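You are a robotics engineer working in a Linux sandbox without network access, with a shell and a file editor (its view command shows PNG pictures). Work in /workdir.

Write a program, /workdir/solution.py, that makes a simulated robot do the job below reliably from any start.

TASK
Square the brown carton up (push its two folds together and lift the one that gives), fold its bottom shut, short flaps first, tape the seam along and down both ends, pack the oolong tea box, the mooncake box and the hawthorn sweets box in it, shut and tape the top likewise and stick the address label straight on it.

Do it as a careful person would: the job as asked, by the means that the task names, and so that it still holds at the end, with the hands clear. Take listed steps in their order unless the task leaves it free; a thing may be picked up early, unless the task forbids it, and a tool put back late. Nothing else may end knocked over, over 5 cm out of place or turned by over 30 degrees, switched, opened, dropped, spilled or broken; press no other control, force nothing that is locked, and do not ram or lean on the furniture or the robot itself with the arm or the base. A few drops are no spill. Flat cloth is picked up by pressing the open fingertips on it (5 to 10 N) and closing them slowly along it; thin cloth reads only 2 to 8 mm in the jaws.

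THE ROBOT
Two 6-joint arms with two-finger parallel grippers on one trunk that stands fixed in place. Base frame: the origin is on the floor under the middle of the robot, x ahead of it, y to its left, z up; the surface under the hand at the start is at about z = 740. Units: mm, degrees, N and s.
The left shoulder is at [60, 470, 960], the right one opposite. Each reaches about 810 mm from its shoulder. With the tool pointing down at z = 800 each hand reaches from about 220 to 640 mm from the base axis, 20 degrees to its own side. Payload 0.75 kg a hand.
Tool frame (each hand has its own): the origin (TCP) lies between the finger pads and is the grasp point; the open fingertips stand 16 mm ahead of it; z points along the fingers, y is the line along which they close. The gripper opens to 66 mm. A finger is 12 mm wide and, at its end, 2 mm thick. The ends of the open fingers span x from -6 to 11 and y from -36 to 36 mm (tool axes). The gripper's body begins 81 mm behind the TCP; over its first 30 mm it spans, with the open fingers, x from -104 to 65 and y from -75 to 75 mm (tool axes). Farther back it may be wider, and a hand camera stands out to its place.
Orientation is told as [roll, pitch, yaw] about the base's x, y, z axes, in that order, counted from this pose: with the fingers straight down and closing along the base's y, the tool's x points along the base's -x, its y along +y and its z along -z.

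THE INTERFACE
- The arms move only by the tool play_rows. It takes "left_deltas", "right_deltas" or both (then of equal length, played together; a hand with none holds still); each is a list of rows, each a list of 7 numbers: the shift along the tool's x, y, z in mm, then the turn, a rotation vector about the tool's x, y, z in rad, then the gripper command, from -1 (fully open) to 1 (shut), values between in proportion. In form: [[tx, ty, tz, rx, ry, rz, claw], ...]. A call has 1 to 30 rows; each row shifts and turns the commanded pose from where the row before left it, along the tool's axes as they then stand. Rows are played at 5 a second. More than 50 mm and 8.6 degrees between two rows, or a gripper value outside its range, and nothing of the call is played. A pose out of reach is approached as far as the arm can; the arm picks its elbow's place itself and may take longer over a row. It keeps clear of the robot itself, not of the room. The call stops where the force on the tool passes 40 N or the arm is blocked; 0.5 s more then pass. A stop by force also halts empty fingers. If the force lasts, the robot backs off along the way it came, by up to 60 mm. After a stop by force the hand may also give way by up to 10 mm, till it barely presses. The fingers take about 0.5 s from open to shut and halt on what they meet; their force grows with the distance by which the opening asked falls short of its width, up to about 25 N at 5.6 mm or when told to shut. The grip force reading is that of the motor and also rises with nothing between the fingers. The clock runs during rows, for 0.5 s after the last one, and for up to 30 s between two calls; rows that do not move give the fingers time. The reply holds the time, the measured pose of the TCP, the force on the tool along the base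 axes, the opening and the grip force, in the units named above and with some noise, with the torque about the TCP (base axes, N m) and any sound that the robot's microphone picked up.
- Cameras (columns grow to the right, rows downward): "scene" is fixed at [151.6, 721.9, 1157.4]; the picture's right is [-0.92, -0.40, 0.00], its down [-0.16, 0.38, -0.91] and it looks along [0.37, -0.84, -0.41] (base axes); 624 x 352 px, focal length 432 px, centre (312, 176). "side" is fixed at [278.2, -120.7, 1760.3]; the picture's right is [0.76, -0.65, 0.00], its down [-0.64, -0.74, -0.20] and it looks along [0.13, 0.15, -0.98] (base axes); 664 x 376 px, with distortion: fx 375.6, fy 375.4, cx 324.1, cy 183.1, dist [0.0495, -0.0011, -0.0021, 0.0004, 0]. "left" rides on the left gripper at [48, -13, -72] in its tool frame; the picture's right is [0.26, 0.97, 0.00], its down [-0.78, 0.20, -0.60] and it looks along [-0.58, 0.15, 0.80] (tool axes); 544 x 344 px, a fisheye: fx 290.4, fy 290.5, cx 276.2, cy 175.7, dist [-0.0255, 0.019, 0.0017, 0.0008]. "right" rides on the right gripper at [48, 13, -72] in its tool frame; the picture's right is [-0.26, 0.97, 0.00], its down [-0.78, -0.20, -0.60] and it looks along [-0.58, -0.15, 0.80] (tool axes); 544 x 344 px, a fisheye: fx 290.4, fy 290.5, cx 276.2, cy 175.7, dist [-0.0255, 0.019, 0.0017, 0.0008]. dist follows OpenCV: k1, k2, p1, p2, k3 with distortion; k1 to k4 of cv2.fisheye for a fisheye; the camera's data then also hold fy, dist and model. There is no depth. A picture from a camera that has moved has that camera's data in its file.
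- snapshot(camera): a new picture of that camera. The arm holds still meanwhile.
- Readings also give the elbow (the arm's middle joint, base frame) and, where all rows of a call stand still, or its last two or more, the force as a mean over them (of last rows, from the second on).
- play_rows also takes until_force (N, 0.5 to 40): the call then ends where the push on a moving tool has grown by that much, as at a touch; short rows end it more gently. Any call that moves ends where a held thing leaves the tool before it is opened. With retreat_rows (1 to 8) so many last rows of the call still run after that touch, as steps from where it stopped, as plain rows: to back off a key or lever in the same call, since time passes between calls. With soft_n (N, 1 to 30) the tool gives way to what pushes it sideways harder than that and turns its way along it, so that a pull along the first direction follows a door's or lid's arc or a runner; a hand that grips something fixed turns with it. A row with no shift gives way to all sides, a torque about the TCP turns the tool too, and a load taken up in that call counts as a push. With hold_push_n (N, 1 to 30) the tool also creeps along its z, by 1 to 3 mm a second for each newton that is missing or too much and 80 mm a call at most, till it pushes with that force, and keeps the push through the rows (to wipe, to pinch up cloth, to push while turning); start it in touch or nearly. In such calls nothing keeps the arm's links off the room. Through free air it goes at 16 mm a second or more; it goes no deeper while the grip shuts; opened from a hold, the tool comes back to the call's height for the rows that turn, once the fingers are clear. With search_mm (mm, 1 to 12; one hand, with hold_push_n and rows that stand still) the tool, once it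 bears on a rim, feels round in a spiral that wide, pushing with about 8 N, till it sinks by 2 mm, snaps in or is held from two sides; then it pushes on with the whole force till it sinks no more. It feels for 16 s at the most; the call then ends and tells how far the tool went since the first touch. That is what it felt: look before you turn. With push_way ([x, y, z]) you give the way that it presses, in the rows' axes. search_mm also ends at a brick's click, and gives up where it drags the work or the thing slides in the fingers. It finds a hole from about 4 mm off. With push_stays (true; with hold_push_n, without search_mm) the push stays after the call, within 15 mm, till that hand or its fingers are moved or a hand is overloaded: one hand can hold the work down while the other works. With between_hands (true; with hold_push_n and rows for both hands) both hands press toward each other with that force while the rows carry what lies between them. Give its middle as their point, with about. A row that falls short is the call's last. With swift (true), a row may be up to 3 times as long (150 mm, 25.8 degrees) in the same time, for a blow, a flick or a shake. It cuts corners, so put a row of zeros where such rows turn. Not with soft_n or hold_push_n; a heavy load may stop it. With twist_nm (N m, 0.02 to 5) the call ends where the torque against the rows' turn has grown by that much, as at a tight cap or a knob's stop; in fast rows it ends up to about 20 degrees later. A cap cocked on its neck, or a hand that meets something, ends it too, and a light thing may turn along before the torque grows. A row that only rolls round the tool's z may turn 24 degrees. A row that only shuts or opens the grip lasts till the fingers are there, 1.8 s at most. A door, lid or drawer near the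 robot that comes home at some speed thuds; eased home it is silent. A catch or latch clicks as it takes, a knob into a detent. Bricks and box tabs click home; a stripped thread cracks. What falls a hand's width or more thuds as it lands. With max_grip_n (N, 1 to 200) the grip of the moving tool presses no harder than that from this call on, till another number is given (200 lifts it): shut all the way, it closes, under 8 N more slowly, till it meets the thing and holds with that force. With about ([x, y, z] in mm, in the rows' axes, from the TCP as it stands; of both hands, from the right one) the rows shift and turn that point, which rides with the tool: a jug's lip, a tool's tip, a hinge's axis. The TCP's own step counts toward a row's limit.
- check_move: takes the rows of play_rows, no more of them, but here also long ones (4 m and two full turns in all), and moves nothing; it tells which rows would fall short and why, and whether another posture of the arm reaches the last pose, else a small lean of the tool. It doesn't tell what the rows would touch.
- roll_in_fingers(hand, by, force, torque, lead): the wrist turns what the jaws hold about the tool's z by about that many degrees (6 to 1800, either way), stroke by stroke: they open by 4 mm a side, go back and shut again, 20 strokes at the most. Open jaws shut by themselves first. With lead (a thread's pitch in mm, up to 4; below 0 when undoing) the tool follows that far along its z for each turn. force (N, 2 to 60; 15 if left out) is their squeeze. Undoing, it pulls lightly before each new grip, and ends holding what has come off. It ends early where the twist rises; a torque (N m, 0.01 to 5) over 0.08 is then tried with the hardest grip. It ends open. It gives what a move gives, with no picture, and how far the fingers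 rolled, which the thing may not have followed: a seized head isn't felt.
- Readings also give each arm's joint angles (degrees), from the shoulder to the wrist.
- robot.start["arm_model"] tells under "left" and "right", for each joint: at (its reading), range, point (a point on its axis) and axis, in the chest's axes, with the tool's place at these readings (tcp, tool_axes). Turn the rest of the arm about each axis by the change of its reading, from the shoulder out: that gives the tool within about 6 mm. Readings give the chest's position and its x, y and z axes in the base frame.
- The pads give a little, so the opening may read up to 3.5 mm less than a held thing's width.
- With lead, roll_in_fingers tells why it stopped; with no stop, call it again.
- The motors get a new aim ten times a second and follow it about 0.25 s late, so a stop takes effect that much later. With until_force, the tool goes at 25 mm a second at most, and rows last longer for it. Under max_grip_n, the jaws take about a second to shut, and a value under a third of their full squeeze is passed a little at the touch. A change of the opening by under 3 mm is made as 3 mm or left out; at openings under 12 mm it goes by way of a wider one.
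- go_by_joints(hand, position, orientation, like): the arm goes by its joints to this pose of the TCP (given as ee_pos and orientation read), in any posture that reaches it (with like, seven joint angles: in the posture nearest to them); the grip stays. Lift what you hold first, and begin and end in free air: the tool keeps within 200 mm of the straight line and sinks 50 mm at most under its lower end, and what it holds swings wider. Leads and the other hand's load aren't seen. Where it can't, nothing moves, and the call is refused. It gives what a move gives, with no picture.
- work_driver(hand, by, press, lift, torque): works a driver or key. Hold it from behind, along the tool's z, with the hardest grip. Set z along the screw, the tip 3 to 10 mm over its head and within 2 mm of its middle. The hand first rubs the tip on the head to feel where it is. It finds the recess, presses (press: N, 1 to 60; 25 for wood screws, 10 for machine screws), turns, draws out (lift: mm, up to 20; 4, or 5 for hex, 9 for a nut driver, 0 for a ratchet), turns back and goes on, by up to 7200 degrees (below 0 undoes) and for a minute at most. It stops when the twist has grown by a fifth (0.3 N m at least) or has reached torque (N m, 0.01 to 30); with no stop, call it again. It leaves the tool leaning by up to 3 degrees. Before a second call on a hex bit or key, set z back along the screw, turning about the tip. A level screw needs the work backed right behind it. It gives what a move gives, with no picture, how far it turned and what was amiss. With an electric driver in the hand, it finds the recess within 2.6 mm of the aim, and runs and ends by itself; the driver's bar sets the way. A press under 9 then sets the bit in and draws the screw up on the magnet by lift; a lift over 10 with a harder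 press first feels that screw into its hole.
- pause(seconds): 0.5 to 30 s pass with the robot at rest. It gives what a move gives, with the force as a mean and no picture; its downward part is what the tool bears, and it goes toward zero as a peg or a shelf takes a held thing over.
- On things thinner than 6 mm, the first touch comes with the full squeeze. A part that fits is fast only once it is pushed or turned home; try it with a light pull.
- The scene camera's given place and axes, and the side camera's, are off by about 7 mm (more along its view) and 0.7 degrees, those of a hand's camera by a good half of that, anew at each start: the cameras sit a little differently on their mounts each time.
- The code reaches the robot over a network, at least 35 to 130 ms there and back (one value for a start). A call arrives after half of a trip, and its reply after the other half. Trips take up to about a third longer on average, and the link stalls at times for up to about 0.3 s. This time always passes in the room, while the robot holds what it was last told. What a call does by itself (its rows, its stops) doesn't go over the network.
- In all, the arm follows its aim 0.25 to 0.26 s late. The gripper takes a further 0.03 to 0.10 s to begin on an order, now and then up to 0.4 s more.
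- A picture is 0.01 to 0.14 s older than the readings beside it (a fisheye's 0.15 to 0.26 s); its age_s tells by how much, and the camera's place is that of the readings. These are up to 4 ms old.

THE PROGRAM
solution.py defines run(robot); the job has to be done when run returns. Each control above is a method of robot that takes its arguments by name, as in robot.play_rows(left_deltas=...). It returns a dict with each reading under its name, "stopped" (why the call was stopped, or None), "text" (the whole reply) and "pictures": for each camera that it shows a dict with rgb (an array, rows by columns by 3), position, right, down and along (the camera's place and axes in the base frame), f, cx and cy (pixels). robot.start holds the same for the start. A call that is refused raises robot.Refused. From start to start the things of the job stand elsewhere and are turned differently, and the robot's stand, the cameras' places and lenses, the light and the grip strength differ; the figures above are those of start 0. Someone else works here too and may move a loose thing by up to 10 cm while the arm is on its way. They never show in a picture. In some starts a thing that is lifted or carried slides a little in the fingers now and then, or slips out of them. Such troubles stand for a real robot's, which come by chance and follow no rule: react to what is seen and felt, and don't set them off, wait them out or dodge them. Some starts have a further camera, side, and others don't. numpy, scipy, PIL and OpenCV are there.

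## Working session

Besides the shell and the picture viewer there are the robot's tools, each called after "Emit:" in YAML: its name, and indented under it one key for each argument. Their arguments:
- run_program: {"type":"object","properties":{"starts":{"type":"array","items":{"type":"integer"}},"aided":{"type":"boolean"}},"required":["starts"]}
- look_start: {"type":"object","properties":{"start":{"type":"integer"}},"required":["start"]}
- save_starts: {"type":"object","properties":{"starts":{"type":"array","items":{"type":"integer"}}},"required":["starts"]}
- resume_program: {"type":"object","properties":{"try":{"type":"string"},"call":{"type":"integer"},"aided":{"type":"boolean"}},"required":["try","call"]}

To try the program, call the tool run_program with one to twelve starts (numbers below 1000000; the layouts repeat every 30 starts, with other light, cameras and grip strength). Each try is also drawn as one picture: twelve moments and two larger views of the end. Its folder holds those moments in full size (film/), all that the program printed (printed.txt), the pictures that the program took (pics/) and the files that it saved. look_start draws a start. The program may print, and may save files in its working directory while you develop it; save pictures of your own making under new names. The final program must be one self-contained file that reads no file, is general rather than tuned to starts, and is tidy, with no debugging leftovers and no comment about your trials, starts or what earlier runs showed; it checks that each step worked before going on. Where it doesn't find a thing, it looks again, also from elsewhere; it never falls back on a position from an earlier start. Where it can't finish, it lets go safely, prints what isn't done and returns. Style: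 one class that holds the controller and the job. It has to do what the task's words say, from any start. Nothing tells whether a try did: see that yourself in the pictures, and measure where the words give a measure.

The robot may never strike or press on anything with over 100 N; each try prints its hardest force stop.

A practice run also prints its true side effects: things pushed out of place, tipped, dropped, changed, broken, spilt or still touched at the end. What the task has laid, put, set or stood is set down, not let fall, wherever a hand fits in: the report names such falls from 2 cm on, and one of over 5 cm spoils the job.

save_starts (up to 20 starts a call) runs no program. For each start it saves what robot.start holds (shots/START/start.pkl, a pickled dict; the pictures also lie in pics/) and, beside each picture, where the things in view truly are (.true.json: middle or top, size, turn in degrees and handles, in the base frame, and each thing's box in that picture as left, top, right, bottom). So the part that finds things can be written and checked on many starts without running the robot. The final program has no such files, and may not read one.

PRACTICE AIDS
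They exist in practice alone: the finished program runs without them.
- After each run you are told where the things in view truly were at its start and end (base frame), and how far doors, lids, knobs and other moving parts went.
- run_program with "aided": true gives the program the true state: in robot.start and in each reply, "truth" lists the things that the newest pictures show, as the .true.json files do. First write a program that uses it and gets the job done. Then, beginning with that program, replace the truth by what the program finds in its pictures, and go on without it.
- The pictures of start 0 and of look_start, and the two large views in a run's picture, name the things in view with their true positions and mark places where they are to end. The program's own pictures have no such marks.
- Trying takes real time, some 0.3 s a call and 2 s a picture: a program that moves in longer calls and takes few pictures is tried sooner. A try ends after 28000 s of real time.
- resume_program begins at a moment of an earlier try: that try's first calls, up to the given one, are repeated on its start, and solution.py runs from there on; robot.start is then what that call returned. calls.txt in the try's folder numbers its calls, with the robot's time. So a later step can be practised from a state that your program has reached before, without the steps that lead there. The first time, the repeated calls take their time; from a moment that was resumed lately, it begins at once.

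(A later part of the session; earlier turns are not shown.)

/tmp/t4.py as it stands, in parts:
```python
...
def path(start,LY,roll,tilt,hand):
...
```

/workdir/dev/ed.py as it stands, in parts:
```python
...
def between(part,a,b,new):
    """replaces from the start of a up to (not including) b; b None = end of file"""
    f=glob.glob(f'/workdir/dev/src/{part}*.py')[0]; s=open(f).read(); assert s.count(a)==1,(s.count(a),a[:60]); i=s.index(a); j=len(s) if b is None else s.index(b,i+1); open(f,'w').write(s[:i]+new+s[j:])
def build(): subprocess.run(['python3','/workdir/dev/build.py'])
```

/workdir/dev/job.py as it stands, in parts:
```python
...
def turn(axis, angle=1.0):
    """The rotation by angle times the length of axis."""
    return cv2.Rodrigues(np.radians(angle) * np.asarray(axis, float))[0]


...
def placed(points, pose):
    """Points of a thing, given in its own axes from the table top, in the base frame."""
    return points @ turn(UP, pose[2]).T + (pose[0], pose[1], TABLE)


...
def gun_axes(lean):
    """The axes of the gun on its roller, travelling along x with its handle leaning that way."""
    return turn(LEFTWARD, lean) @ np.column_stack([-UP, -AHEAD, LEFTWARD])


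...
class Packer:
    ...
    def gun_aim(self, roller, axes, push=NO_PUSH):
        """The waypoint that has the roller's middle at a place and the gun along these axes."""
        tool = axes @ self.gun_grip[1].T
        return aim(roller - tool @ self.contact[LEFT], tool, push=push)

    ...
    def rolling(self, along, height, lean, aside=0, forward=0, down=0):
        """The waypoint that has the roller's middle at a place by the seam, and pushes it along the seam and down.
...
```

```bash
cd /workdir; cat dev/src/80_label.py dev/src/90_job.py; cat dev/wrap.py; cat dev/s.sh dev/p.sh dev/ed.py
```

```text
    # -------------------------------------------------------------------------------- label

    def pinching(self, place, angle, tilt, claw=None):
        """A waypoint of the right hand with one finger over the other, pointing to a heading and tilted down."""
        return aim(place, turn(UP, angle) @ turn(LEFTWARD, tilt) @ frame(AHEAD, -UP), claw)

    def take_label(self):
        """Pinches the label's free end and draws the label off its feeder."""
        self.find_again('feeder')
        pose = self.things['feeder'][1]

        def at(along, lift, claw=None):
            return self.pinching(placed(vec(along - 55, 0, 75 + lift), pose), pose[2], 16, claw)

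        start = at(-45, 110)
        self.go({RIGHT: [aim(claw=opening(30))]})
        self.by_joints(RIGHT, inverse(RIGHT, start['place'], start['axes'], LABEL_POSTURE))
        self.go({RIGHT: [at(-40, 4)]}, SLOW, rest=1)
        self.settle(RIGHT)
        self.go({RIGHT: [at(0, 2)]}, CREEP, rest=1)
        self.settle(RIGHT)
        self.go({RIGHT: [aim(claw=SHUT)]}, rest=5, max_grip_n=200)
        self.go({RIGHT: [at(-40, 10), at(-100, 35)]}, CREEP)
        self.go({RIGHT: [at(-100, 140)]})

    def stick_label(self):
        """Lays the label on the carton, far end first. The left hand holds it while the right one lets go."""
        pose = self.things['carton'][1]
        top = 2 * ON_BOTTOM

        def laying(angle, lift=0):
            place = placed(vec(57 - 113 * cos(angle), LABEL_ASIDE, top + 113 * sin(angle) + lift), pose)
            return self.pinching(place, pose[2], 24)

        def pressing(along, lift, force=0):
            return tip_aim(placed(vec(along, LABEL_ASIDE, top + lift), pose), facing(pose[2] - 90, 25), opening(0), -force * UP, 1)

        self.go({RIGHT: [laying(42, 25)]}, rest=2)
        self.settle(RIGHT, within=2)
        self.travel({LEFT: pressing(25, 130)})
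        self.go({RIGHT: [laying(angle) for angle in (42, 32, 22, 14, 7)]}, CREEP, rest=1)
        self.go({LEFT: [pressing(25, 15)]})
        self.go({LEFT: [pressing(25, 0), pressing(25, 0, 12)]}, CREEP, rest=1)
        self.go({RIGHT: [aim(claw=opening(12))]}, rest=2)
        self.go({RIGHT: [self.shifted(RIGHT, 5 * UP - 60 * heading(pose[2]))]}, CREEP)
        self.go({RIGHT: [self.shifted(RIGHT, 110 * UP - 20 * heading(pose[2]))]})
        self.retire(RIGHT)
        for along in (-10, -45, 45):
            self.go({LEFT: [self.shifted(LEFT, 25 * UP, push=NO_PUSH), pressing(along, 20)]}, SLOW)
            self.go({LEFT: [pressing(along, 0), pressing(along, 0, 10)]}, CREEP, rest=2)
        self.go({LEFT: [pressing(45, 100)]})

    def label(self):
        self.take_label()
        self.stick_label()

    def is_labelled(self):
        """Whether the label lies on the carton, parallel to the seam."""
        pose = self.find_standing(FOLDED)
        shape = LABEL + UP * (2 * ON_BOTTOM - 76)
        for post in [REST, *ELSEWHERE]:
            guess = vec(*placed(LABEL_ASIDE * LEFTWARD, pose)[:2], pose[2])
            seen, support = fit(lambda v: placed(shape, v), guess, (15, 15, 10), self.look_from(post), (WHITE,))
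            if support > .5:
                return abs(seen[2] - pose[2]) < 10
        return False
    # -------------------------------------------------------------------------- the whole job

    def back_off(self, hand, loaded):
        """Draws a hand back along its fingers and up, as far as its joints allow."""
        claw = self.goal[hand]['claw']
        self.move({hand: [aim(claw=claw if loaded else min(claw, opening(20)), push=NO_PUSH)]}, rest=2)
        for way, distance in (-self.goal[hand]['axes'][:, 2], 0 if loaded else 50), (UP, 150):
            goal, free = self.goal[hand], 0
            while free < distance and (goal['place'] + free * way)[2] < TABLE + 400 and joint_margin(
                    inverse(hand, goal['place'] + (free + 10) * way, goal['axes'], goal['q'])) > 1:
                free += 10
            self.move({hand: [self.shifted(hand, free * way)]}, SLOW)

    def withdraw(self):
        """Brings both hands to rest from wherever a step has failed, and sets down what they still hold."""
        for _ in range(3):
            try:
                self.wait(1)
                if self.gun_grip is not None and self.width(LEFT) < 10:
                    self.contact[LEFT], self.gun_grip = FINGERTIPS, None
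                if self.held_box and self.width(self.held_box[1][0]) < 10:
                    self.held_box = None
                loaded = LEFT if self.gun_grip is not None else self.held_box and self.held_box[1][0]
                for hand in sorted(HANDS, key=lambda hand: -self.pose(hand)[0][2]):
                    self.back_off(hand, hand == loaded)
                self.retire(*(hand for hand in HANDS if hand != loaded))
                if self.gun_grip is not None:
                    self.return_gun()
                elif self.held_box:
                    self.set_box_down(self.things[self.held_box[0]][1])
                return self.retire(*HANDS)
            except (RuntimeError, self.robot.Refused) as trouble:
                print(f'While withdrawing: {trouble}')

    def steps(self):
        """The job in order: what is to be done, the action, and the check that it has worked."""
        return [('find the things', self.survey, lambda: self.furniture is not None),
                ('square the carton', self.square, self.is_square),
                ('stand it on end', self.stand_up, self.is_standing),
                ('shut and tape the bottom', self.seal, self.is_sealed),
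                ('turn the carton over', self.turn_over, self.is_upright),
                ('spread the top flaps', self.spread_flaps, self.is_spread),
                *((f'pack the {name}', partial(self.pack_box, name), partial(self.is_packed, name)) for name in PACKED_AT),
                ('shut and tape the top', self.seal, self.is_sealed),
                ('stick the label on', self.label, self.is_labelled)]

    def achieve(self, task, action, check):
        """Acts till the check finds the task done. False if it never does."""
        for self.attempt in range(6):
            try:
                action()
            except (RuntimeError, self.robot.Refused) as trouble:
                print(f'Trying to {task}: {trouble}')
                self.withdraw()
            try:
                if check():
                    return True
            except (RuntimeError, self.robot.Refused) as trouble:
                print(f'Checking on the attempt to {task}: {trouble}')
                self.withdraw()
        return False

    def work(self):
        steps = self.steps()
        while steps and self.achieve(*steps[0]):
            steps.pop(0)
        self.withdraw() if steps else self.retire(*HANDS)
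        print('Not done: ' + ', '.join(step[0] for step in steps) if steps else 'The job is done.')


def run(robot):
    Packer(robot).work()
"""dev wrapper: state saving for resume, truth, pictures"""
import sys,os,pickle,glob,time,traceback; sys.path.insert(0,'/workdir/dev')
import job; from job import *
np.set_printoptions(precision=1,suppress=True,linewidth=170)
class Spy:
    def __init__(s,robot): s.r=robot; s.start=robot.start; s.Refused=robot.Refused; s.n=0; s.truth={}; s.last=robot.start; s.note(robot.start)
    def note(s,r):
        for t in r.get('truth',[]): s.truth[t['name']]=t
        if 'left_ee_pos' in r: s.last=r
    def __getattr__(s,k):
        def call(**kw):
            r=getattr(s.r,k)(**kw); s.n+=1; s.note(r)
            if k!='snapshot':
                odd=[l[:200] for l in r['text'].split('\n') if l and not l.startswith(('left_','right_','clock','chest','left joints','right joints','stops so far'))]
                if odd: print('   !!#%d'%s.n,odd)
            return r
        return call
def key(r): return np.r_[r['clock']*8,np.array(r['left_ee_pos'])+r['right_ee_pos'],r['left_joint angles']]
def begin(robot,cls=Packer):
    spy=Spy(robot); P=cls(spy); P.done=0
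    if robot.start['clock']>0:
        fs=sorted(glob.glob('/workdir/dev/st2/*.key'),key=os.path.getmtime,reverse=True)
        f=min(fs,key=lambda f:np.abs(np.loadtxt(f)-key(robot.start)).sum().round()); st=pickle.load(open(f[:-4]+'.pkl','rb'))
        spy.n,spy.truth=st.pop('_n'),st.pop('_truth'); P.__dict__.update(st); P.reading=robot.start
    return P
def mark(P,tag=''):
    if getattr(P,'dry',False): return
    P.wait(.5); os.makedirs('/workdir/dev/st2',exist_ok=True); f='/workdir/dev/st2/%d_%d'%(time.time()*100,P.robot.n)
    st={k:v for k,v in P.__dict__.items() if k not in('robot',) and not callable(v)}; st['reading']={k:v for k,v in P.reading.items() if k not in('pictures',)}
    pickle.dump(dict(st,_n=P.robot.n,_truth=P.robot.truth),open(f+'.pkl','wb')); np.savetxt(f+'.key',key(P.reading))
    print('== call %d t=%.0f %s'%(P.robot.n,P.reading['clock'],tag))
def show(P,tag='',hs=HANDS):
    f=lambda v:' '.join('%.0f'%x for x in v)
    print('  #%d'%P.robot.n,tag,' || '.join('%s %s lag %s F %s w %.1f'%(h[0],f(P.pose(h)[0]),f(P.lag(h)),f(P.reading.get(h+'_mean force',P.reading[h+'_wrist_force'])),P.width(h)) for h in hs))
def ang(P):
    if not P.robot.truth: return
    T=P.robot.truth; c=T.get('brown carton',{})
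    print('      T',c.get('centre'),c.get('yaw'),c.get('tilt'),' '.join(''.join(w[0] if w!='back' else 'k' for w in n.split()[2:] if w!='flap')+'=%d'%t['now'] for n,t in sorted(T.items()) if 'now' in t))
def tell(P,*keys):
    for n,t in P.robot.truth.items():
        if any(k in n for k in keys) and 'goal' not in n: print('      T',n.replace('brown carton ',''),t.get('centre',t.get('top')),*[f'{k}={t[k]}' for k in('yaw','tilt','now','foot_top_z') if k in t])
def trueflat(P):
    from pnp import truepose
    v=truepose(P.robot.truth); return vec(*(v[:2]+70*heading(v[2])[:2]),v[2])
def draw(views,shape,colours=None,name=None,cols=4,w=460):
    ims=[]
    for v in views:
        im=cv2.resize(v['rgb'][...,::-1],None,fx=2,fy=2)
        for s in (shape if isinstance(shape,list) else [shape]):
            for u in outline(v,s)[1]: cv2.circle(im,tuple(np.int32((u+.25)*2*16)),24,(255,0,255),-1,cv2.LINE_AA,4)
        ims.append(cv2.resize(im,(w,w*344//544),interpolation=cv2.INTER_AREA))
    ims+=[ims[0]*0]*(-len(ims)%cols); cv2.imwrite(name,np.vstack([np.hstack(ims[i:i+cols]) for i in range(0,len(ims),cols)]))
PAL=np.array([(150,200,150),(60,100,150),(0,140,255),(0,255,255),(0,0,255),(0,130,0),(128,128,128),(0,0,0),(255,255,255)],np.uint8)
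def crops(views,shape,name,size=220,cols=6,classes=True,pad=20):
    ims=[]
    for v in views:
        px=project(v,shape.reshape(-1,3)); c=(px.max(0)+px.min(0))/2; r=np.ptp(px,axis=0).max()/2+pad
        if not(0<c[0]<v['rgb'].shape[1] and 0<c[1]<v['rgb'].shape[0]): continue
        k=size/(2*r); M=np.array([[k,0,size/2-k*c[0]],[0,k,size/2-k*c[1]]])
        for src in (v['rgb'][...,::-1],PAL[v['colour']])[:1+classes]:
            im=cv2.warpAffine(src,M,(size,size))
            for u in outline(v,shape)[1]: cv2.circle(im,tuple(np.int32((M@np.r_[u,1])*16)),20,(255,0,255),-1,cv2.LINE_AA,4)
            ims.append(im)
    ims+=[ims[0]*0]*(-len(ims)%cols); cv2.imwrite(name,np.vstack([np.hstack(ims[i:i+cols]) for i in range(0,len(ims),cols)]))
def trace(P,moves=True,fits=True):
    """prints after each move and fit"""
    real=job.fit; mv=P.move
    def f(*a,**k):
        r=real(*a,**k)
        if len(r[0])<10: print('    fit',sys._getframe(1).f_code.co_qualname.split('.')[1],r[0],'%.2f'%r[1])
        else: print('    calib %.2f'%r[1])
        return r
    if fits: job.fit=f
    def m(paths,*a,**k):
        r=mv(paths,*a,**k); fr=sys._getframe(1)
        while fr.f_code.co_name in('go','settle','bear','travel'): name=fr.f_code.co_name; fr=fr.f_back
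        if P.verbose and (P.verbose is True or fr.f_code.co_name in P.verbose): show(P,'%s:%d'%(fr.f_code.co_name[:12],fr.f_lineno),list(paths)); P.extra()
        return r
    P.move=m; P.verbose=moves; P.extra=lambda:ang(P)
    lk=P.look
    def look(*c):
        V=lk(*c); P.__dict__.setdefault('_n_looks',0); pickle.dump([{k:v for k,v in w.items() if k not in('light',)} for w in V],open('views%03d.pkl'%P.robot.n,'wb')); return V
    P.look=look
def loadviews(f):
    V=pickle.load(open(f,'rb'))
    for v in V: sort_colours(v,None)
    return V
def steps(P,*S):
    for name,f in S:
        if name=='lay': P.lay_out(); P.lay_out=lambda:0; mark(P,name); continue
        try: f()
        except Exception as e: print('FAIL',name,repr(e),[x.lineno for x in traceback.extract_tb(sys.exc_info()[2])][1:]); return False
        mark(P,name); ang(P)
    return True
_ang=ang
def ang(P):
    T=P.robot.truth; c=T.get('brown carton')
    if c: print('      T %d %d %d y%d t%d'%(*c['centre'],c['yaw'],c.get('tilt',0)),' '.join(''.join(w[0] if w!='back' else 'k' for w in n.split()[2:] if w!='flap')+'=%d'%t['now'] for n,t in sorted(T.items()) if 'now' in t and abs(t['now'])>2 and not n.endswith(('back wall','right wall'))))
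def gun(P):
    t=P.robot.truth.get('red tape gun')
    if t: print('      T gun %d %d %d y%d t%d'%(*t['centre'],t['yaw'],t.get('tilt',0)),end='')
    if P.gun_grip is not None:
        p,Q=P.pose(LEFT); m=p+Q@P.gun_grip[0]; r=p+Q@(P.gun_grip[0]+P.gun_grip[1]@GUN_ROLLER); c=P.things['carton'][1]
        print(' model-true',(m-t['centre']).round(),'roller',((r-placed(UP*(P.level+ON_BOTTOM),c))@turn(UP,c[2])).round(),end='')
    print()
def gun(P):
    t=P.robot.truth.get('red tape gun'); c=P.robot.truth.get('brown carton')
    if not t: return
    s='      T gun '
    if P.gun_grip is not None and c:
        p,Q=P.pose(LEFT); m=p+Q@P.gun_grip[0]; G=Q@P.gun_grip[1]
        h=vec(*t['handles'][0])-t['centre']; hm=G@vec(-93.7,-19,0); Gt=turn(np.cross(unit(hm),unit(h)),57.3)@G
        R=turn(UP,P.things['carton'][1][2]); a=P.things['carton'][1][2]; a=a+wrap(c['yaw']-a,180); Rt=turn(UP,a)
        side=np.sign((vec(*c['centre'])-placed(0*UP,P.things['carton'][1]))@R[:,1]); mid=vec(*c['centre'])-71.5*side*Rt[:,1]+UP*54
        s+='true-model %s rot %s roller %s true %s'%(((t['centre']-m)@G).round(),(turn_of(G.T@Gt))[1:].round(),P.roller().round(),((t['centre']+Gt@GUN_ROLLER-mid)@Rt).round())
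    else: s+='%d %d %d y%d t%d'%(*t['centre'],t['yaw'],t.get('tilt',0))
    print(s)
def strip(views,pose,level,name,extra=()):
    """the seam unrolled, one row a view"""
    u,a=np.meshgrid(np.arange(-205,205,.4),np.arange(60,-60,-.8))
    pts=placed(np.dstack([np.clip(u,-103,103),a,level+ON_BOTTOM-np.maximum(0,np.abs(u)-103)]),pose); rows=[]
    for v in views:
        px=project(v,pts).astype(np.float32); im=cv2.remap(v['rgb'][...,::-1],px[...,0],px[...,1],cv2.INTER_CUBIC)
        e=(v['eye']-placed(0*UP,pose))@heading(pose[2]); im[(np.abs(u)>103)&(e*np.sign(u)<110)]=0
        for x in(-153,-103,103,153): cv2.line(im,(int((x+205)/.4),0),(int((x+205)/.4),15),(255,0,255))
        cv2.putText(im,v['camera'],(5,30),0,.5,(255,255,255)); rows.append(im)
    cv2.imwrite(name,np.vstack(rows))
def fine(P,names,per=1,pics=False):
    """plays the waypoints of these methods one by one, with prints"""
    mv=P.move; P._shots=[]
    def split(paths,speed=BRISK,rest=0,**k):
        a=(speed,); k['rest']=rest
        stack=[f.name for f in traceback.extract_stack()]
        if not set(stack)&set(names) or set(stack)&{'travel','insist'}: return mv(paths,*a,**k)
        n=len(next(iter(paths.values())))
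        for i in range(0,n,per):
            r=mv({h:w[i:i+per] for h,w in paths.items()},*a,**(k if i+per>=n else {**k,'rest':0})); show(P,'',list(paths)); ang(P)
            if pics: P._shots.append([P.robot.snapshot(camera=c)['pictures'][c]['rgb'] for c in pics])
            if not r: return False
        return True
    P.move=split
def sheet(P,name,w=320,cols=4):
    ims=[cv2.resize(im[...,::-1],(w,w*9//16),interpolation=cv2.INTER_AREA) for s in P._shots for im in s]
    ims+=[ims[0]*0]*(-len(ims)%cols); cv2.imwrite(name,np.vstack([np.hstack(ims[i:i+cols]) for i in range(0,len(ims),cols)]))
def roller(P):
    """true and believed roller in the carton's frame (from the top's middle)"""
    P.robot.snapshot(camera='scene'); t=P.robot.truth.get('red tape gun'); c=P.robot.truth.get('brown carton')
    if not t or P.gun_grip is None: return
    p,Q=P.pose(LEFT); G=Q@P.gun_grip[1]; pose=P.things['carton'][1]
    h=vec(*t['handles'][0])-t['centre']; hm=G@vec(-93.7,-19,0); Gt=turn(np.cross(unit(hm),unit(h)),57.3)@G
    a=pose[2]+wrap(c['yaw']-pose[2],180); Rt=turn(UP,a); side=np.sign((vec(*c['centre'])-placed(0*UP,pose))@Rt[:,1]); mid=vec(*c['centre'])-71.5*side*Rt[:,1]; mid[2]=TABLE+P.level+ON_BOTTOM-(3 if P.level==ON_BOTTOM else 0)
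    x=Rt.T@Gt[:,0]; xm=Rt.T@G[:,0]
    print('      T roller',((t['centre']+Gt@GUN_ROLLER-mid)@Rt).round(),'model',((p+Q@P.contact[LEFT]-mid)@Rt).round(),'lean %.0f/%.0f side %.0f'%(np.degrees(np.arctan2(-x[0],-x[2])),np.degrees(np.arctan2(-xm[0],-xm[2])),np.degrees(np.arcsin(x[1]))),'carton',((mid-placed(0*UP,pose))@Rt)[:2].round(),'top',c['centre'][2]-740)
def seat(P):
    """true minus model of the gun, in the gun's axes"""
    t=P.robot.truth.get('red tape gun')
    if not t or P.gun_grip is None: return
    p,Q=P.pose(LEFT); m=p+Q@P.gun_grip[0]; G=Q@P.gun_grip[1]
    h=vec(*t['handles'][0])-t['centre']; hm=G@vec(-93.7,-19,0); Gt=turn(np.cross(unit(hm),unit(h)),57.3)@G
    print('      T seat',((t['centre']+Gt@GUN_PIVOT-m-G@GUN_PIVOT)@G).round(),turn_of(G.T@Gt)[1:].round())
class Quit(BaseException): pass
def whole(P,upto=99,moves=False,patience=1):
    """the whole job from the marked step on, with marks and prints"""
    trace(P,moves,True); S=P.steps()
    if P.robot.truth:
        mv=P.move
        def m(paths,*a,**k):
            r=mv(paths,*a,**k); fr=sys._getframe(1)
            if fr.f_back.f_code.co_name=='lay_tape' and LEFT in paths and any(np.any(w.get('push',0)) for w in paths[LEFT][-1:]): print('  #%d w %.1f'%(P.robot.n,P.width(LEFT))); roller(P)
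            return r
        P.move=m
    def wrap_action(name,f):
        def g():
            try: return f()
            except Exception as e:
                print('FAIL #%d'%P.robot.n,name,repr(e)[:200],[(x.name,x.lineno) for x in traceback.extract_tb(sys.exc_info()[2]) if x.filename.endswith('job.py')][-4:]); show(P); ang(P); raise
        return g
    def wrap_check(name,f):
        def g():
            r=wrap_action('check '+name,f)()
            if not r:
                print('NOT YET #%d'%P.robot.n,name); ang(P)
                if P.attempt>=patience: raise Quit
            return r
        return g
    try:
        while P.done<min(upto,len(S)):
            name,a,c=S[P.done]
            if not P.achieve(name,wrap_action(name,a),wrap_check(name,c)): print('GAVE UP',name); P.withdraw(); break
            P.done+=1; mark(P,name); ang(P)
            if 'tape' in name: tell(P,'gun')
            if 'pack' in name: tell(P,name[9:])
            if 'label' in name: tell(P,'label')
    except Quit: print('GAVE UP early')
    except Exception: print('CRASH',traceback.format_exc()[-900:])
    print('\n'*3000)
#!/bin/bash
# summary of the last N runs: s.sh N
for d in $(ls -d /workdir/runs/* | tail -${1:-1}); do echo "--- $(basename $d)"; grep -E "^(FAIL|NOT YET|GAVE|CRASH|While|Not done|== call|  File|[A-Za-z]+Error)|!!" $d/printed.txt | grep -v "\['heard: [rip, snap]*'\]" | sed -E 's/== call ([0-9]+) t=([0-9]+) (.*)/[\1 \3]/; s/ the / /g; s/  +/ /g' | cut -c1-${2:-230} | awk '/^\[/{printf "%s ",$0; n=1; next}{if(n)print ""; n=0; print}END{print ""}'; done
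#!/bin/bash
# compact print of the last run: p.sh [first [last]]
f=$(ls -d /workdir/runs/* | tail -1)/printed.txt; [ -n "$RUN" ] && f=$(ls -d /workdir/runs/$RUN* | head -1)/printed.txt
python3 - "$f" "${1:-0}" "${2:-9999}" <<'P'
import sys,re
L=open(sys.argv[1]).read().replace('\n      T ','  T ').split('\n'); n=0; last=[]
for l in L:
    m=re.search(r'(?:#|== call )(\d+)',l)
    if m: n=int(m.group(1))
    if '  T ' in l:
        a,*ts=l.split('  T '); l=' T '.join([a]+[t for t in ts if t not in last]); last=ts
    if l.strip() and int(sys.argv[2])<=n<=int(sys.argv[3]): print(re.sub(r'  +',' ',l.replace('-0 ','0 '))[:260])
P
"""usage: from ed import rep; rep('50', old, new)"""
import glob,subprocess
def rep(part,old,new):
    f=glob.glob(f'/workdir/dev/src/{part}*.py')[0]; s=open(f).read(); assert s.count(old)==1,(s.count(old),old[:60]); open(f,'w').write(s.replace(old,new))
def between(part,a,b,new):
    """replaces from the start of a up to (not including) b; b None = end of file"""
    f=glob.glob(f'/workdir/dev/src/{part}*.py')[0]; s=open(f).read(); assert s.count(a)==1,(s.count(a),a[:60]); i=s.index(a); j=len(s) if b is None else s.index(b,i+1); open(f,'w').write(s[:i]+new+s[j:])
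def build(): subprocess.run(['python3','/workdir/dev/build.py'])
```

```bash
cd /workdir; cat > /tmp/e.py <<'E'
import sys; sys.path.insert(0,'dev'); from ed import *
between('60','    def rolling(','    def lay_tape','''    def rolling(self, along, height, lean, aside=0, forward=0, down=0):
        """The waypoint that has the roller's middle at a place by the seam, and pushes it along the seam and down.

        Under load the gun swings aside in the fingers, most of all on the far end.
        """
        pose = self.things['carton'][1]
        body = turn(UP, pose[2])
        aside += (0, -6, 6)[self.bad_strips % 3] + np.interp(along, (-110, -86, 92, 110), (1, -4, -5, -12))
        roller = placed(vec(along, aside, self.level + ON_BOTTOM + height), pose)
        return self.gun_aim(roller, body @ gun_axes(lean), body @ vec(forward, 0, -down))

''')
build()
E
python3 /tmp/e.py; cat dev/cal.py; cat /tmp/a.py; ls runs/088_start1 | head -40; cat solution.py
```

```text
import sys; sys.path.insert(0,'/workdir/dev')
from wrap import *
import json,copy
from pnp import truepose
def truth(s):
    T={}
    for f in glob.glob(f'/workdir/shots/{s}/**/*.true.json',recursive=True):
        for t in json.load(open(f)): T[t['name']]=t
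    return T
def load(run,upto=35):
    d=glob.glob(f'/workdir/runs/{run}')[0]; s=int(d.split('start')[1])
    class R: start=pickle.load(open(f'/workdir/shots/{s}/start.pkl','rb'))
    P=Packer(R); V=[]
    for f in sorted(glob.glob(d+'/views*.pkl')):
        if int(f.split('views')[1][:-4])<=upto: V+=pickle.load(open(f,'rb'))
    tone={}
    for v in V: P.place_camera(v); tone[v['camera']]=sort_colours(v,tone.get(v['camera']))
    n=len(P.fixed_cameras)+2
    return P,V[:n],V[n:],truth(s)
def true_things(T):
    v=truepose(T); out={'carton':(FLAT,vec(*(v[:2]+70*heading(v[2])[:2]),v[2]),CARTON_COLOURS)}
    for n,(c,size) in BOXES.items():
        if n in T: out[n]=box_shape(size),vec(*T[n]['centre'][:2],T[n]['yaw']),(c,)
    if 'address label' in T: out['feeder']=LABEL,vec(*T['address label']['centre'][:2],T['address label']['yaw']+90),(WHITE,)
    return out
import sys; sys.path.insert(0,'/workdir/dev')
from cal import *
for run in ('088_start1','088_start4','088_start16','084_start0'):
    P,V0,V,T=load(run); _,rough=P.find_flat(V0); ok=P.adjust(V,rough); print(run,ok,len(V),P.joint_error['left'],P.joint_error['right'])
    TT=true_things(T)
    for n,(shape,pose,col) in TT.items():
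        r,s=fit(lambda v:placed(shape,v),pose,(15,15,15),V[12:],col); print('   ',n,pose,r-pose,'%.2f'%s)
    if run=='088_start1': draw(V[1:12:2]+V[12:],[placed(s,p) for s,p,c in TT.values()],name='/tmp/c.png',cols=4,w=400)
calls.txt
film
film.png
pics
printed.txt
solution.py
views007.pkl
views010.pkl
views013.pkl
views016.pkl
views019.pkl
views022.pkl
views025.pkl
views030.pkl
views035.pkl
views038.pkl
views054.pkl
views073.pkl
views086.pkl
views091.pkl
views104.pkl
views109.pkl
views127.pkl
views142.pkl
views155.pkl
views166.pkl
views177.pkl
views181.pkl
views183.pkl
views192.pkl
views228.pkl
views233.pkl
views238.pkl
views243.pkl
views248.pkl
views253.pkl
views260.pkl
views264.pkl
views266.pkl
views282.pkl
import sys; sys.path.insert(0,'/workdir/dev')
from wrap import *
def run(robot):
    P=begin(robot); whole(P)
```

```bash
cd /workdir; RUN=088_start16 dev/p.sh 0 200 | head -60
```

```text
 fit find_flat [483.9 86.7 90.5] 0.36
 fit find_flat [486.6 86.5 269.8] 0.32
 calib 0.93
 fit find_flat [492.5 93.1 93.2] 0.85
 fit find_flat [492.3 92.7 271.6] 0.93
 fit find_gun [435. 395.9 16.2] 0.65
 fit find_feeder [ 428.6 -319.4 4.1] 0.91
 fit find_box [330.7 9.2 107.4] 0.86
 fit find_box [ 316.3 -288. 40.9] 0.78
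 fit find_box [ 315.5 -288.8 49.2] 0.55
 fit find_box [ 321.8 -280.2 39.4] 0.40
 fit find_box [ 389.6 -133.1 42.4] 0.70
 fit find_box [409.9 -76.9 108.2] 0.37
 fit find_box [371.7 48.2 102.2] 0.21
== call 36 t=47 find the things T 489 154 742 y-89 t0 
 fit take_box [ 391.6 -132.4 42.5] 0.75
 fit take_box [329.9 11.7 108.5] 0.69
 fit find_flat [493. 93.1 93.5] 0.88
 fit find_flat [493.1 92.9 271.9] 0.98
 fit find_gun [434.9 401.4 15.1] 0.65
 fit find_feeder [ 429.6 -320.1 4.2] 0.89
 fit find_box [361.2 356.3 -8.1] 0.28
 fit find_box [352.3 335.7 14.6] 0.22
 fit find_box [444.8 290.9 75.6] 0.12
 fit find_box [ 330.4 -276.1 47.2] 0.42
 fit find_box [ 315.6 -283.5 41.2] 0.69
 fit find_box [ 312.9 -196.6 41.2] 0.15
 fit find_box [ 343.9 -428.1 114.2] 0.44
 fit find_box [ 341.3 -365.9 64.1] 0.19
 fit find_box [ 320.4 -262.5 38.9] 0.17
 fit find_flat [435.3 60.7 91.1] 0.86
 fit find_flat [435.5 60. 269.9] 0.99
 fit find_flat [435.4 60.8 91.1] 0.92
 fit find_flat [435.6 60.1 270. ] 0.98
 fit find_gun [435.1 401.4 15. ] 0.67
 fit find_feeder [ 429.5 -320.1 4.2] 0.87
 fit find_box [360.8 356.6 -9.4] 0.25
 fit find_box [352.6 335.9 15.4] 0.19
 fit find_box [439.4 298. 169.3] 0.13
 fit find_box [ 315.9 -290. 42.4] 0.71
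 fit find_box [ 319.6 -277.8 47.7] 0.44
 fit find_box [ 317.3 -192.9 42.5] 0.12
 fit find_box [ 339.7 -420.7 115.8] 0.35
 fit find_box [ 333.9 -360.5 71.7] 0.16
 fit find_box [ 324.5 -279.5 -15.1] 0.17
 fit find_carton [440.6 26.9 -88.6 87.5] 0.36
 fit find_carton [438.2 161.9 -89.1 2.2] 0.99
 fit find_flat [439.1 92.3 92.1] 0.92
 fit find_flat [439.4 91.8 271. ] 0.99
NOT YET #108 square the carton T 437 154 742 y-90 t0 
 fit find_flat [439.1 92.1 92.1] 0.91
 fit find_flat [439.3 91.8 270.9] 0.98
 fit find_gun [434.8 401.5 15. ] 0.67
 fit find_feeder [ 429.3 -319.9 3.8] 0.87
 fit find_box [360.8 355.6 -6.2] 0.26
 fit find_box [353.4 335.6 15.3] 0.27
 fit find_box [326.1 199.2 19.4] 0.15
 fit find_box [ 318.2 -289.3 43.1] 0.78
 fit find_box [ 316.3 -281.9 41.3] 0.55
 fit find_box [ 313.2 -196.6 41.8] 0.13
```

```bash
cd /workdir; sed -i "s/for t in json.load(open(f)): T/for t in json.load(open(f))['things']: T/" dev/cal.py; time python3 /tmp/a.py; RUN=088_start16 dev/p.sh 100 200 | grep -v "fit find_box" | head -40; sed -n 36,130p runs/088_start16/calls.txt | cut -c1-150 | tail -50
```

```text
088_start1 True 20 [-1.8  0.2 -0.   1.9  1.3 -1.6] [-2.5  0.2 -0.4  4.9 -2.8  2.9]
    carton [527.6 221.3  -1.6] [0.8 8.  1.4] 0.99
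    mooncake box [ 628. -356.  155.] [16.1 12.6  1.1] 0.78
    hawthorn sweets box [ 402.  -63. -173.] [8.6 4.2 2.5] 0.86
    oolong tea box [ 386. -261.   65.] [12.   5.   1.2] 0.77
    feeder [ 615. -217.   16.] [10.8  9.9  2.1] 0.87
088_start4 True 20 [ 0.8  0.8 -0.5 -2.5 -2.2 -3.7] [-0.3  0.3 -0.7  0.4 -1.6 -0.9]
    carton [ 399.3   62.9 -110.8] [ 8.3  1.7 -0.1] 0.98
    mooncake box [ 345. -193.   24.] [9.6 1.7 0.1] 0.95
    hawthorn sweets box [ 247. -393.  169.] [10.   2.   0.4] 0.62
    oolong tea box [ 517. -423. -174.] [9.6 0.9 0.2] 0.32
    feeder [ 523. -270.    7.] [8.2 2.6 0.1] 0.92
088_start16 True 20 [-0.8  0.3 -0.1 -0.4  0.6 -0.1] [-0.1  0.5 -0.8 -2.7 -2.4  3.9]
    carton [490.   84.  -89.4] [2.3 8.6 0.9] 0.92
    mooncake box [327.   2. -73.] [3.7 7.2 0.4] 0.87
    hawthorn sweets box [ 308. -294. -141.] [8.2 5.9 1.9] 0.78
    oolong tea box [ 384. -142. -139.] [5.8 8.7 1.9] 0.70
    feeder [ 420. -327.    3.] [8.6 7.5 1.1] 0.91
084_start0 True 20 [ 1.3  0.1  0.2 -3.2  1.1  2. ] [ 0.8 -0.2  0.4 -2.4  1.3  1.5]
    carton [486.  136.7 -26.5] [-6.1  0.2 -0.3] 0.99
    mooncake box [ 454. -150.  154.] [-7.6  0.9 -0.2] 0.97
    hawthorn sweets box [ 347. -350.   99.] [-6.7  1.2 -0.1] 0.78
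    oolong tea box [ 332. -155.   71.] [-6.4  1.3  0.1] 0.84
    feeder [ 519. -364.  -30.] [-7.3  0.6  0.1] 0.96
NOT YET #108 square the carton T 437 154 742 y-90 t0 
 fit find_flat [439.1 92.1 92.1] 0.91
 fit find_flat [439.3 91.8 270.9] 0.98
 fit find_gun [434.8 401.5 15. ] 0.67
 fit find_feeder [ 429.3 -319.9 3.8] 0.87
 fit find_flat [421.7 62.6 91.5] 0.92
 fit find_flat [421.7 62.2 270.4] 0.98
 fit find_flat [421.7 62.7 91.5] 0.92
 fit find_flat [421.9 62.1 270.3] 0.98
 fit find_gun [434.7 401.3 15.1] 0.70
 fit find_feeder [ 429.5 -320.3 4.2] 0.86
 fit find_carton [420.7 26.6 -89.6 62.4] 0.36
 fit find_carton [419.4 160.2 -89.7 2.2] 0.99
 fit find_flat [419.6 90.5 91.5] 0.92
 fit find_flat [419.9 90.3 270.3] 0.98
NOT YET #149 square the carton T 418 153 742 y-90 t0 
GAVE UP early
81 116.3 s play_rows
82 120.2 s play_rows
83 120.3 s snapshot
84 120.4 s snapshot
85 120.5 s snapshot
86 120.6 s snapshot
87 122.2 s play_rows
88 122.2 s snapshot
89 122.3 s snapshot
90 122.4 s snapshot
91 122.6 s snapshot
92 128.4 s play_rows
93 130.0 s play_rows
94 130.9 s play_rows
95 131.9 s play_rows
96 134.9 s play_rows
97 137.2 s play_rows
98 141.0 s play_rows
99 143.4 s play_rows
100 143.4 s snapshot
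101 143.5 s snapshot
102 143.6 s snapshot
103 143.8 s snapshot
104 145.3 s play_rows
105 145.3 s snapshot
106 145.4 s snapshot
107 145.6 s snapshot
108 145.7 s snapshot
109 147.2 s play_rows
110 147.3 s snapshot
111 147.4 s snapshot
112 147.5 s snapshot
113 147.6 s snapshot
114 154.3 s play_rows
115 155.5 s play_rows
116 156.6 s play_rows
117 157.8 s play_rows
118 158.8 s play_rows
119 159.7 s play_rows
120 161.3 s play_rows
121 163.0 s play_rows
122 167.0 s play_rows
123 167.1 s snapshot
124 167.2 s snapshot
125 167.3 s snapshot
126 167.5 s snapshot
127 168.9 s play_rows
128 169.0 s snapshot
129 169.1 s snapshot
130 169.2 s snapshot
real	0m16.221s
user	0m21.666s
sys	0m0.687s
```

```bash
cd /workdir; RUN=088_start1/ dev/p.sh 0 100 | head -50; ls runs/088_start1/views0*
```

```text
runs/088_start1/views007.pkl
runs/088_start1/views010.pkl
runs/088_start1/views013.pkl
runs/088_start1/views016.pkl
runs/088_start1/views019.pkl
runs/088_start1/views022.pkl
runs/088_start1/views025.pkl
runs/088_start1/views030.pkl
runs/088_start1/views035.pkl
runs/088_start1/views038.pkl
runs/088_start1/views054.pkl
runs/088_start1/views073.pkl
runs/088_start1/views086.pkl
runs/088_start1/views091.pklTraceback (most recent call last):
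  File "<stdin>", line 2, in <module>
NotADirectoryError: [Errno 20] Not a directory: '/workdir/runs/088_start1/calls.txt/printed.txt'
```

```bash
cd /workdir; sed -i 's#f=$(ls -d /workdir/runs/$RUN\* | head -1)/printed.txt#f=$(ls -d /workdir/runs/$RUN /workdir/runs/$RUN* 2>/dev/null | head -1)/printed.txt#' dev/p.sh; RUN=088_start1 dev/p.sh 30 75 | head -40; ls runs/088_start1/views*.pkl | wc -l; du -sh runs; df -h . | tail -1
```

```text
== call 36 t=48 find the things T 458 223 742 y-2 t0 
 fit take_box [ 396.4 -254.2 66.4] 0.69
 fit take_box [407.3 -59.5 8.3] 0.87
 fit find_flat [528.1 229.3 -0.2] 0.98
 fit find_flat [528.1 229.3 -0.2] 0.98
 fit find_gun [481.2 475.5 -2.3] 0.87
 fit find_feeder [ 623.8 -207.6 17.7] 0.81
 fit find_box [ 644.1 -343.1 156. ] 0.75
 fit find_box [ 639.5 -331.5 158. ] 0.30
 fit find_box [399.2 286.2 172.6] 0.26
 fit find_box [ 489.7 -340.4 94.9] 0.76
 fit find_box [ 486.8 -337.8 90.4] 0.62
 fit find_box [ 457.7 -233.6 85.4] 0.19
 fit find_box [ 386.9 -322.4 94.8] 0.52
 fit find_box [ 377.7 -253.6 91.5] 0.26
 fit find_box [ 370.8 -196.9 105.9] 0.13
 fit find_flat [452. 121.3 134.9] 0.82
 fit find_flat [451.1 121.3 314.9] 0.98
 fit find_flat [452. 121.3 134.7] 0.81
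 fit find_flat [451.1 121.4 314.8] 0.98
 fit find_gun [481.2 475.5 -2.3] 0.87
 fit find_feeder [ 624.1 -207.4 17.7] 0.81
 fit find_box [ 644.5 -343.5 156. ] 0.77
 fit find_box [ 638.1 -336.9 164.2] 0.30
 fit find_box [ 529.2 -172.4 113.6] 0.11
 fit find_box [ 489.7 -340.3 95.1] 0.72
 fit find_box [ 487. -338.1 91. ] 0.55
 fit find_box [ 458.6 -232.9 88.5] 0.21
 fit find_box [ 385.4 -323.1 92.2] 0.66
 fit find_box [ 378.2 -271.7 89.1] 0.33
 fit find_box [ 366.6 -200. 89.8] 0.18
 fit find_flat [425.5 51.8 96.5] 0.85
 fit find_flat [425.4 51.8 275.7] 0.98
 fit find_flat [425.6 51.8 96.5] 0.86
 fit find_flat [425.4 51.8 275.6] 0.98
 fit find_gun [481.2 475.5 -2.4] 0.84
 fit find_feeder [ 623.4 -207.7 17.9] 0.79
 fit find_box [ 644.2 -343.3 156. ] 0.73
 fit find_box [ 638.2 -333.8 161.1] 0.31
 fit find_box [ 528.7 -171.5 115.1] 0.08
76
2.3G	runs
/dev/vda        252G  4.1G   78G   6% /
```

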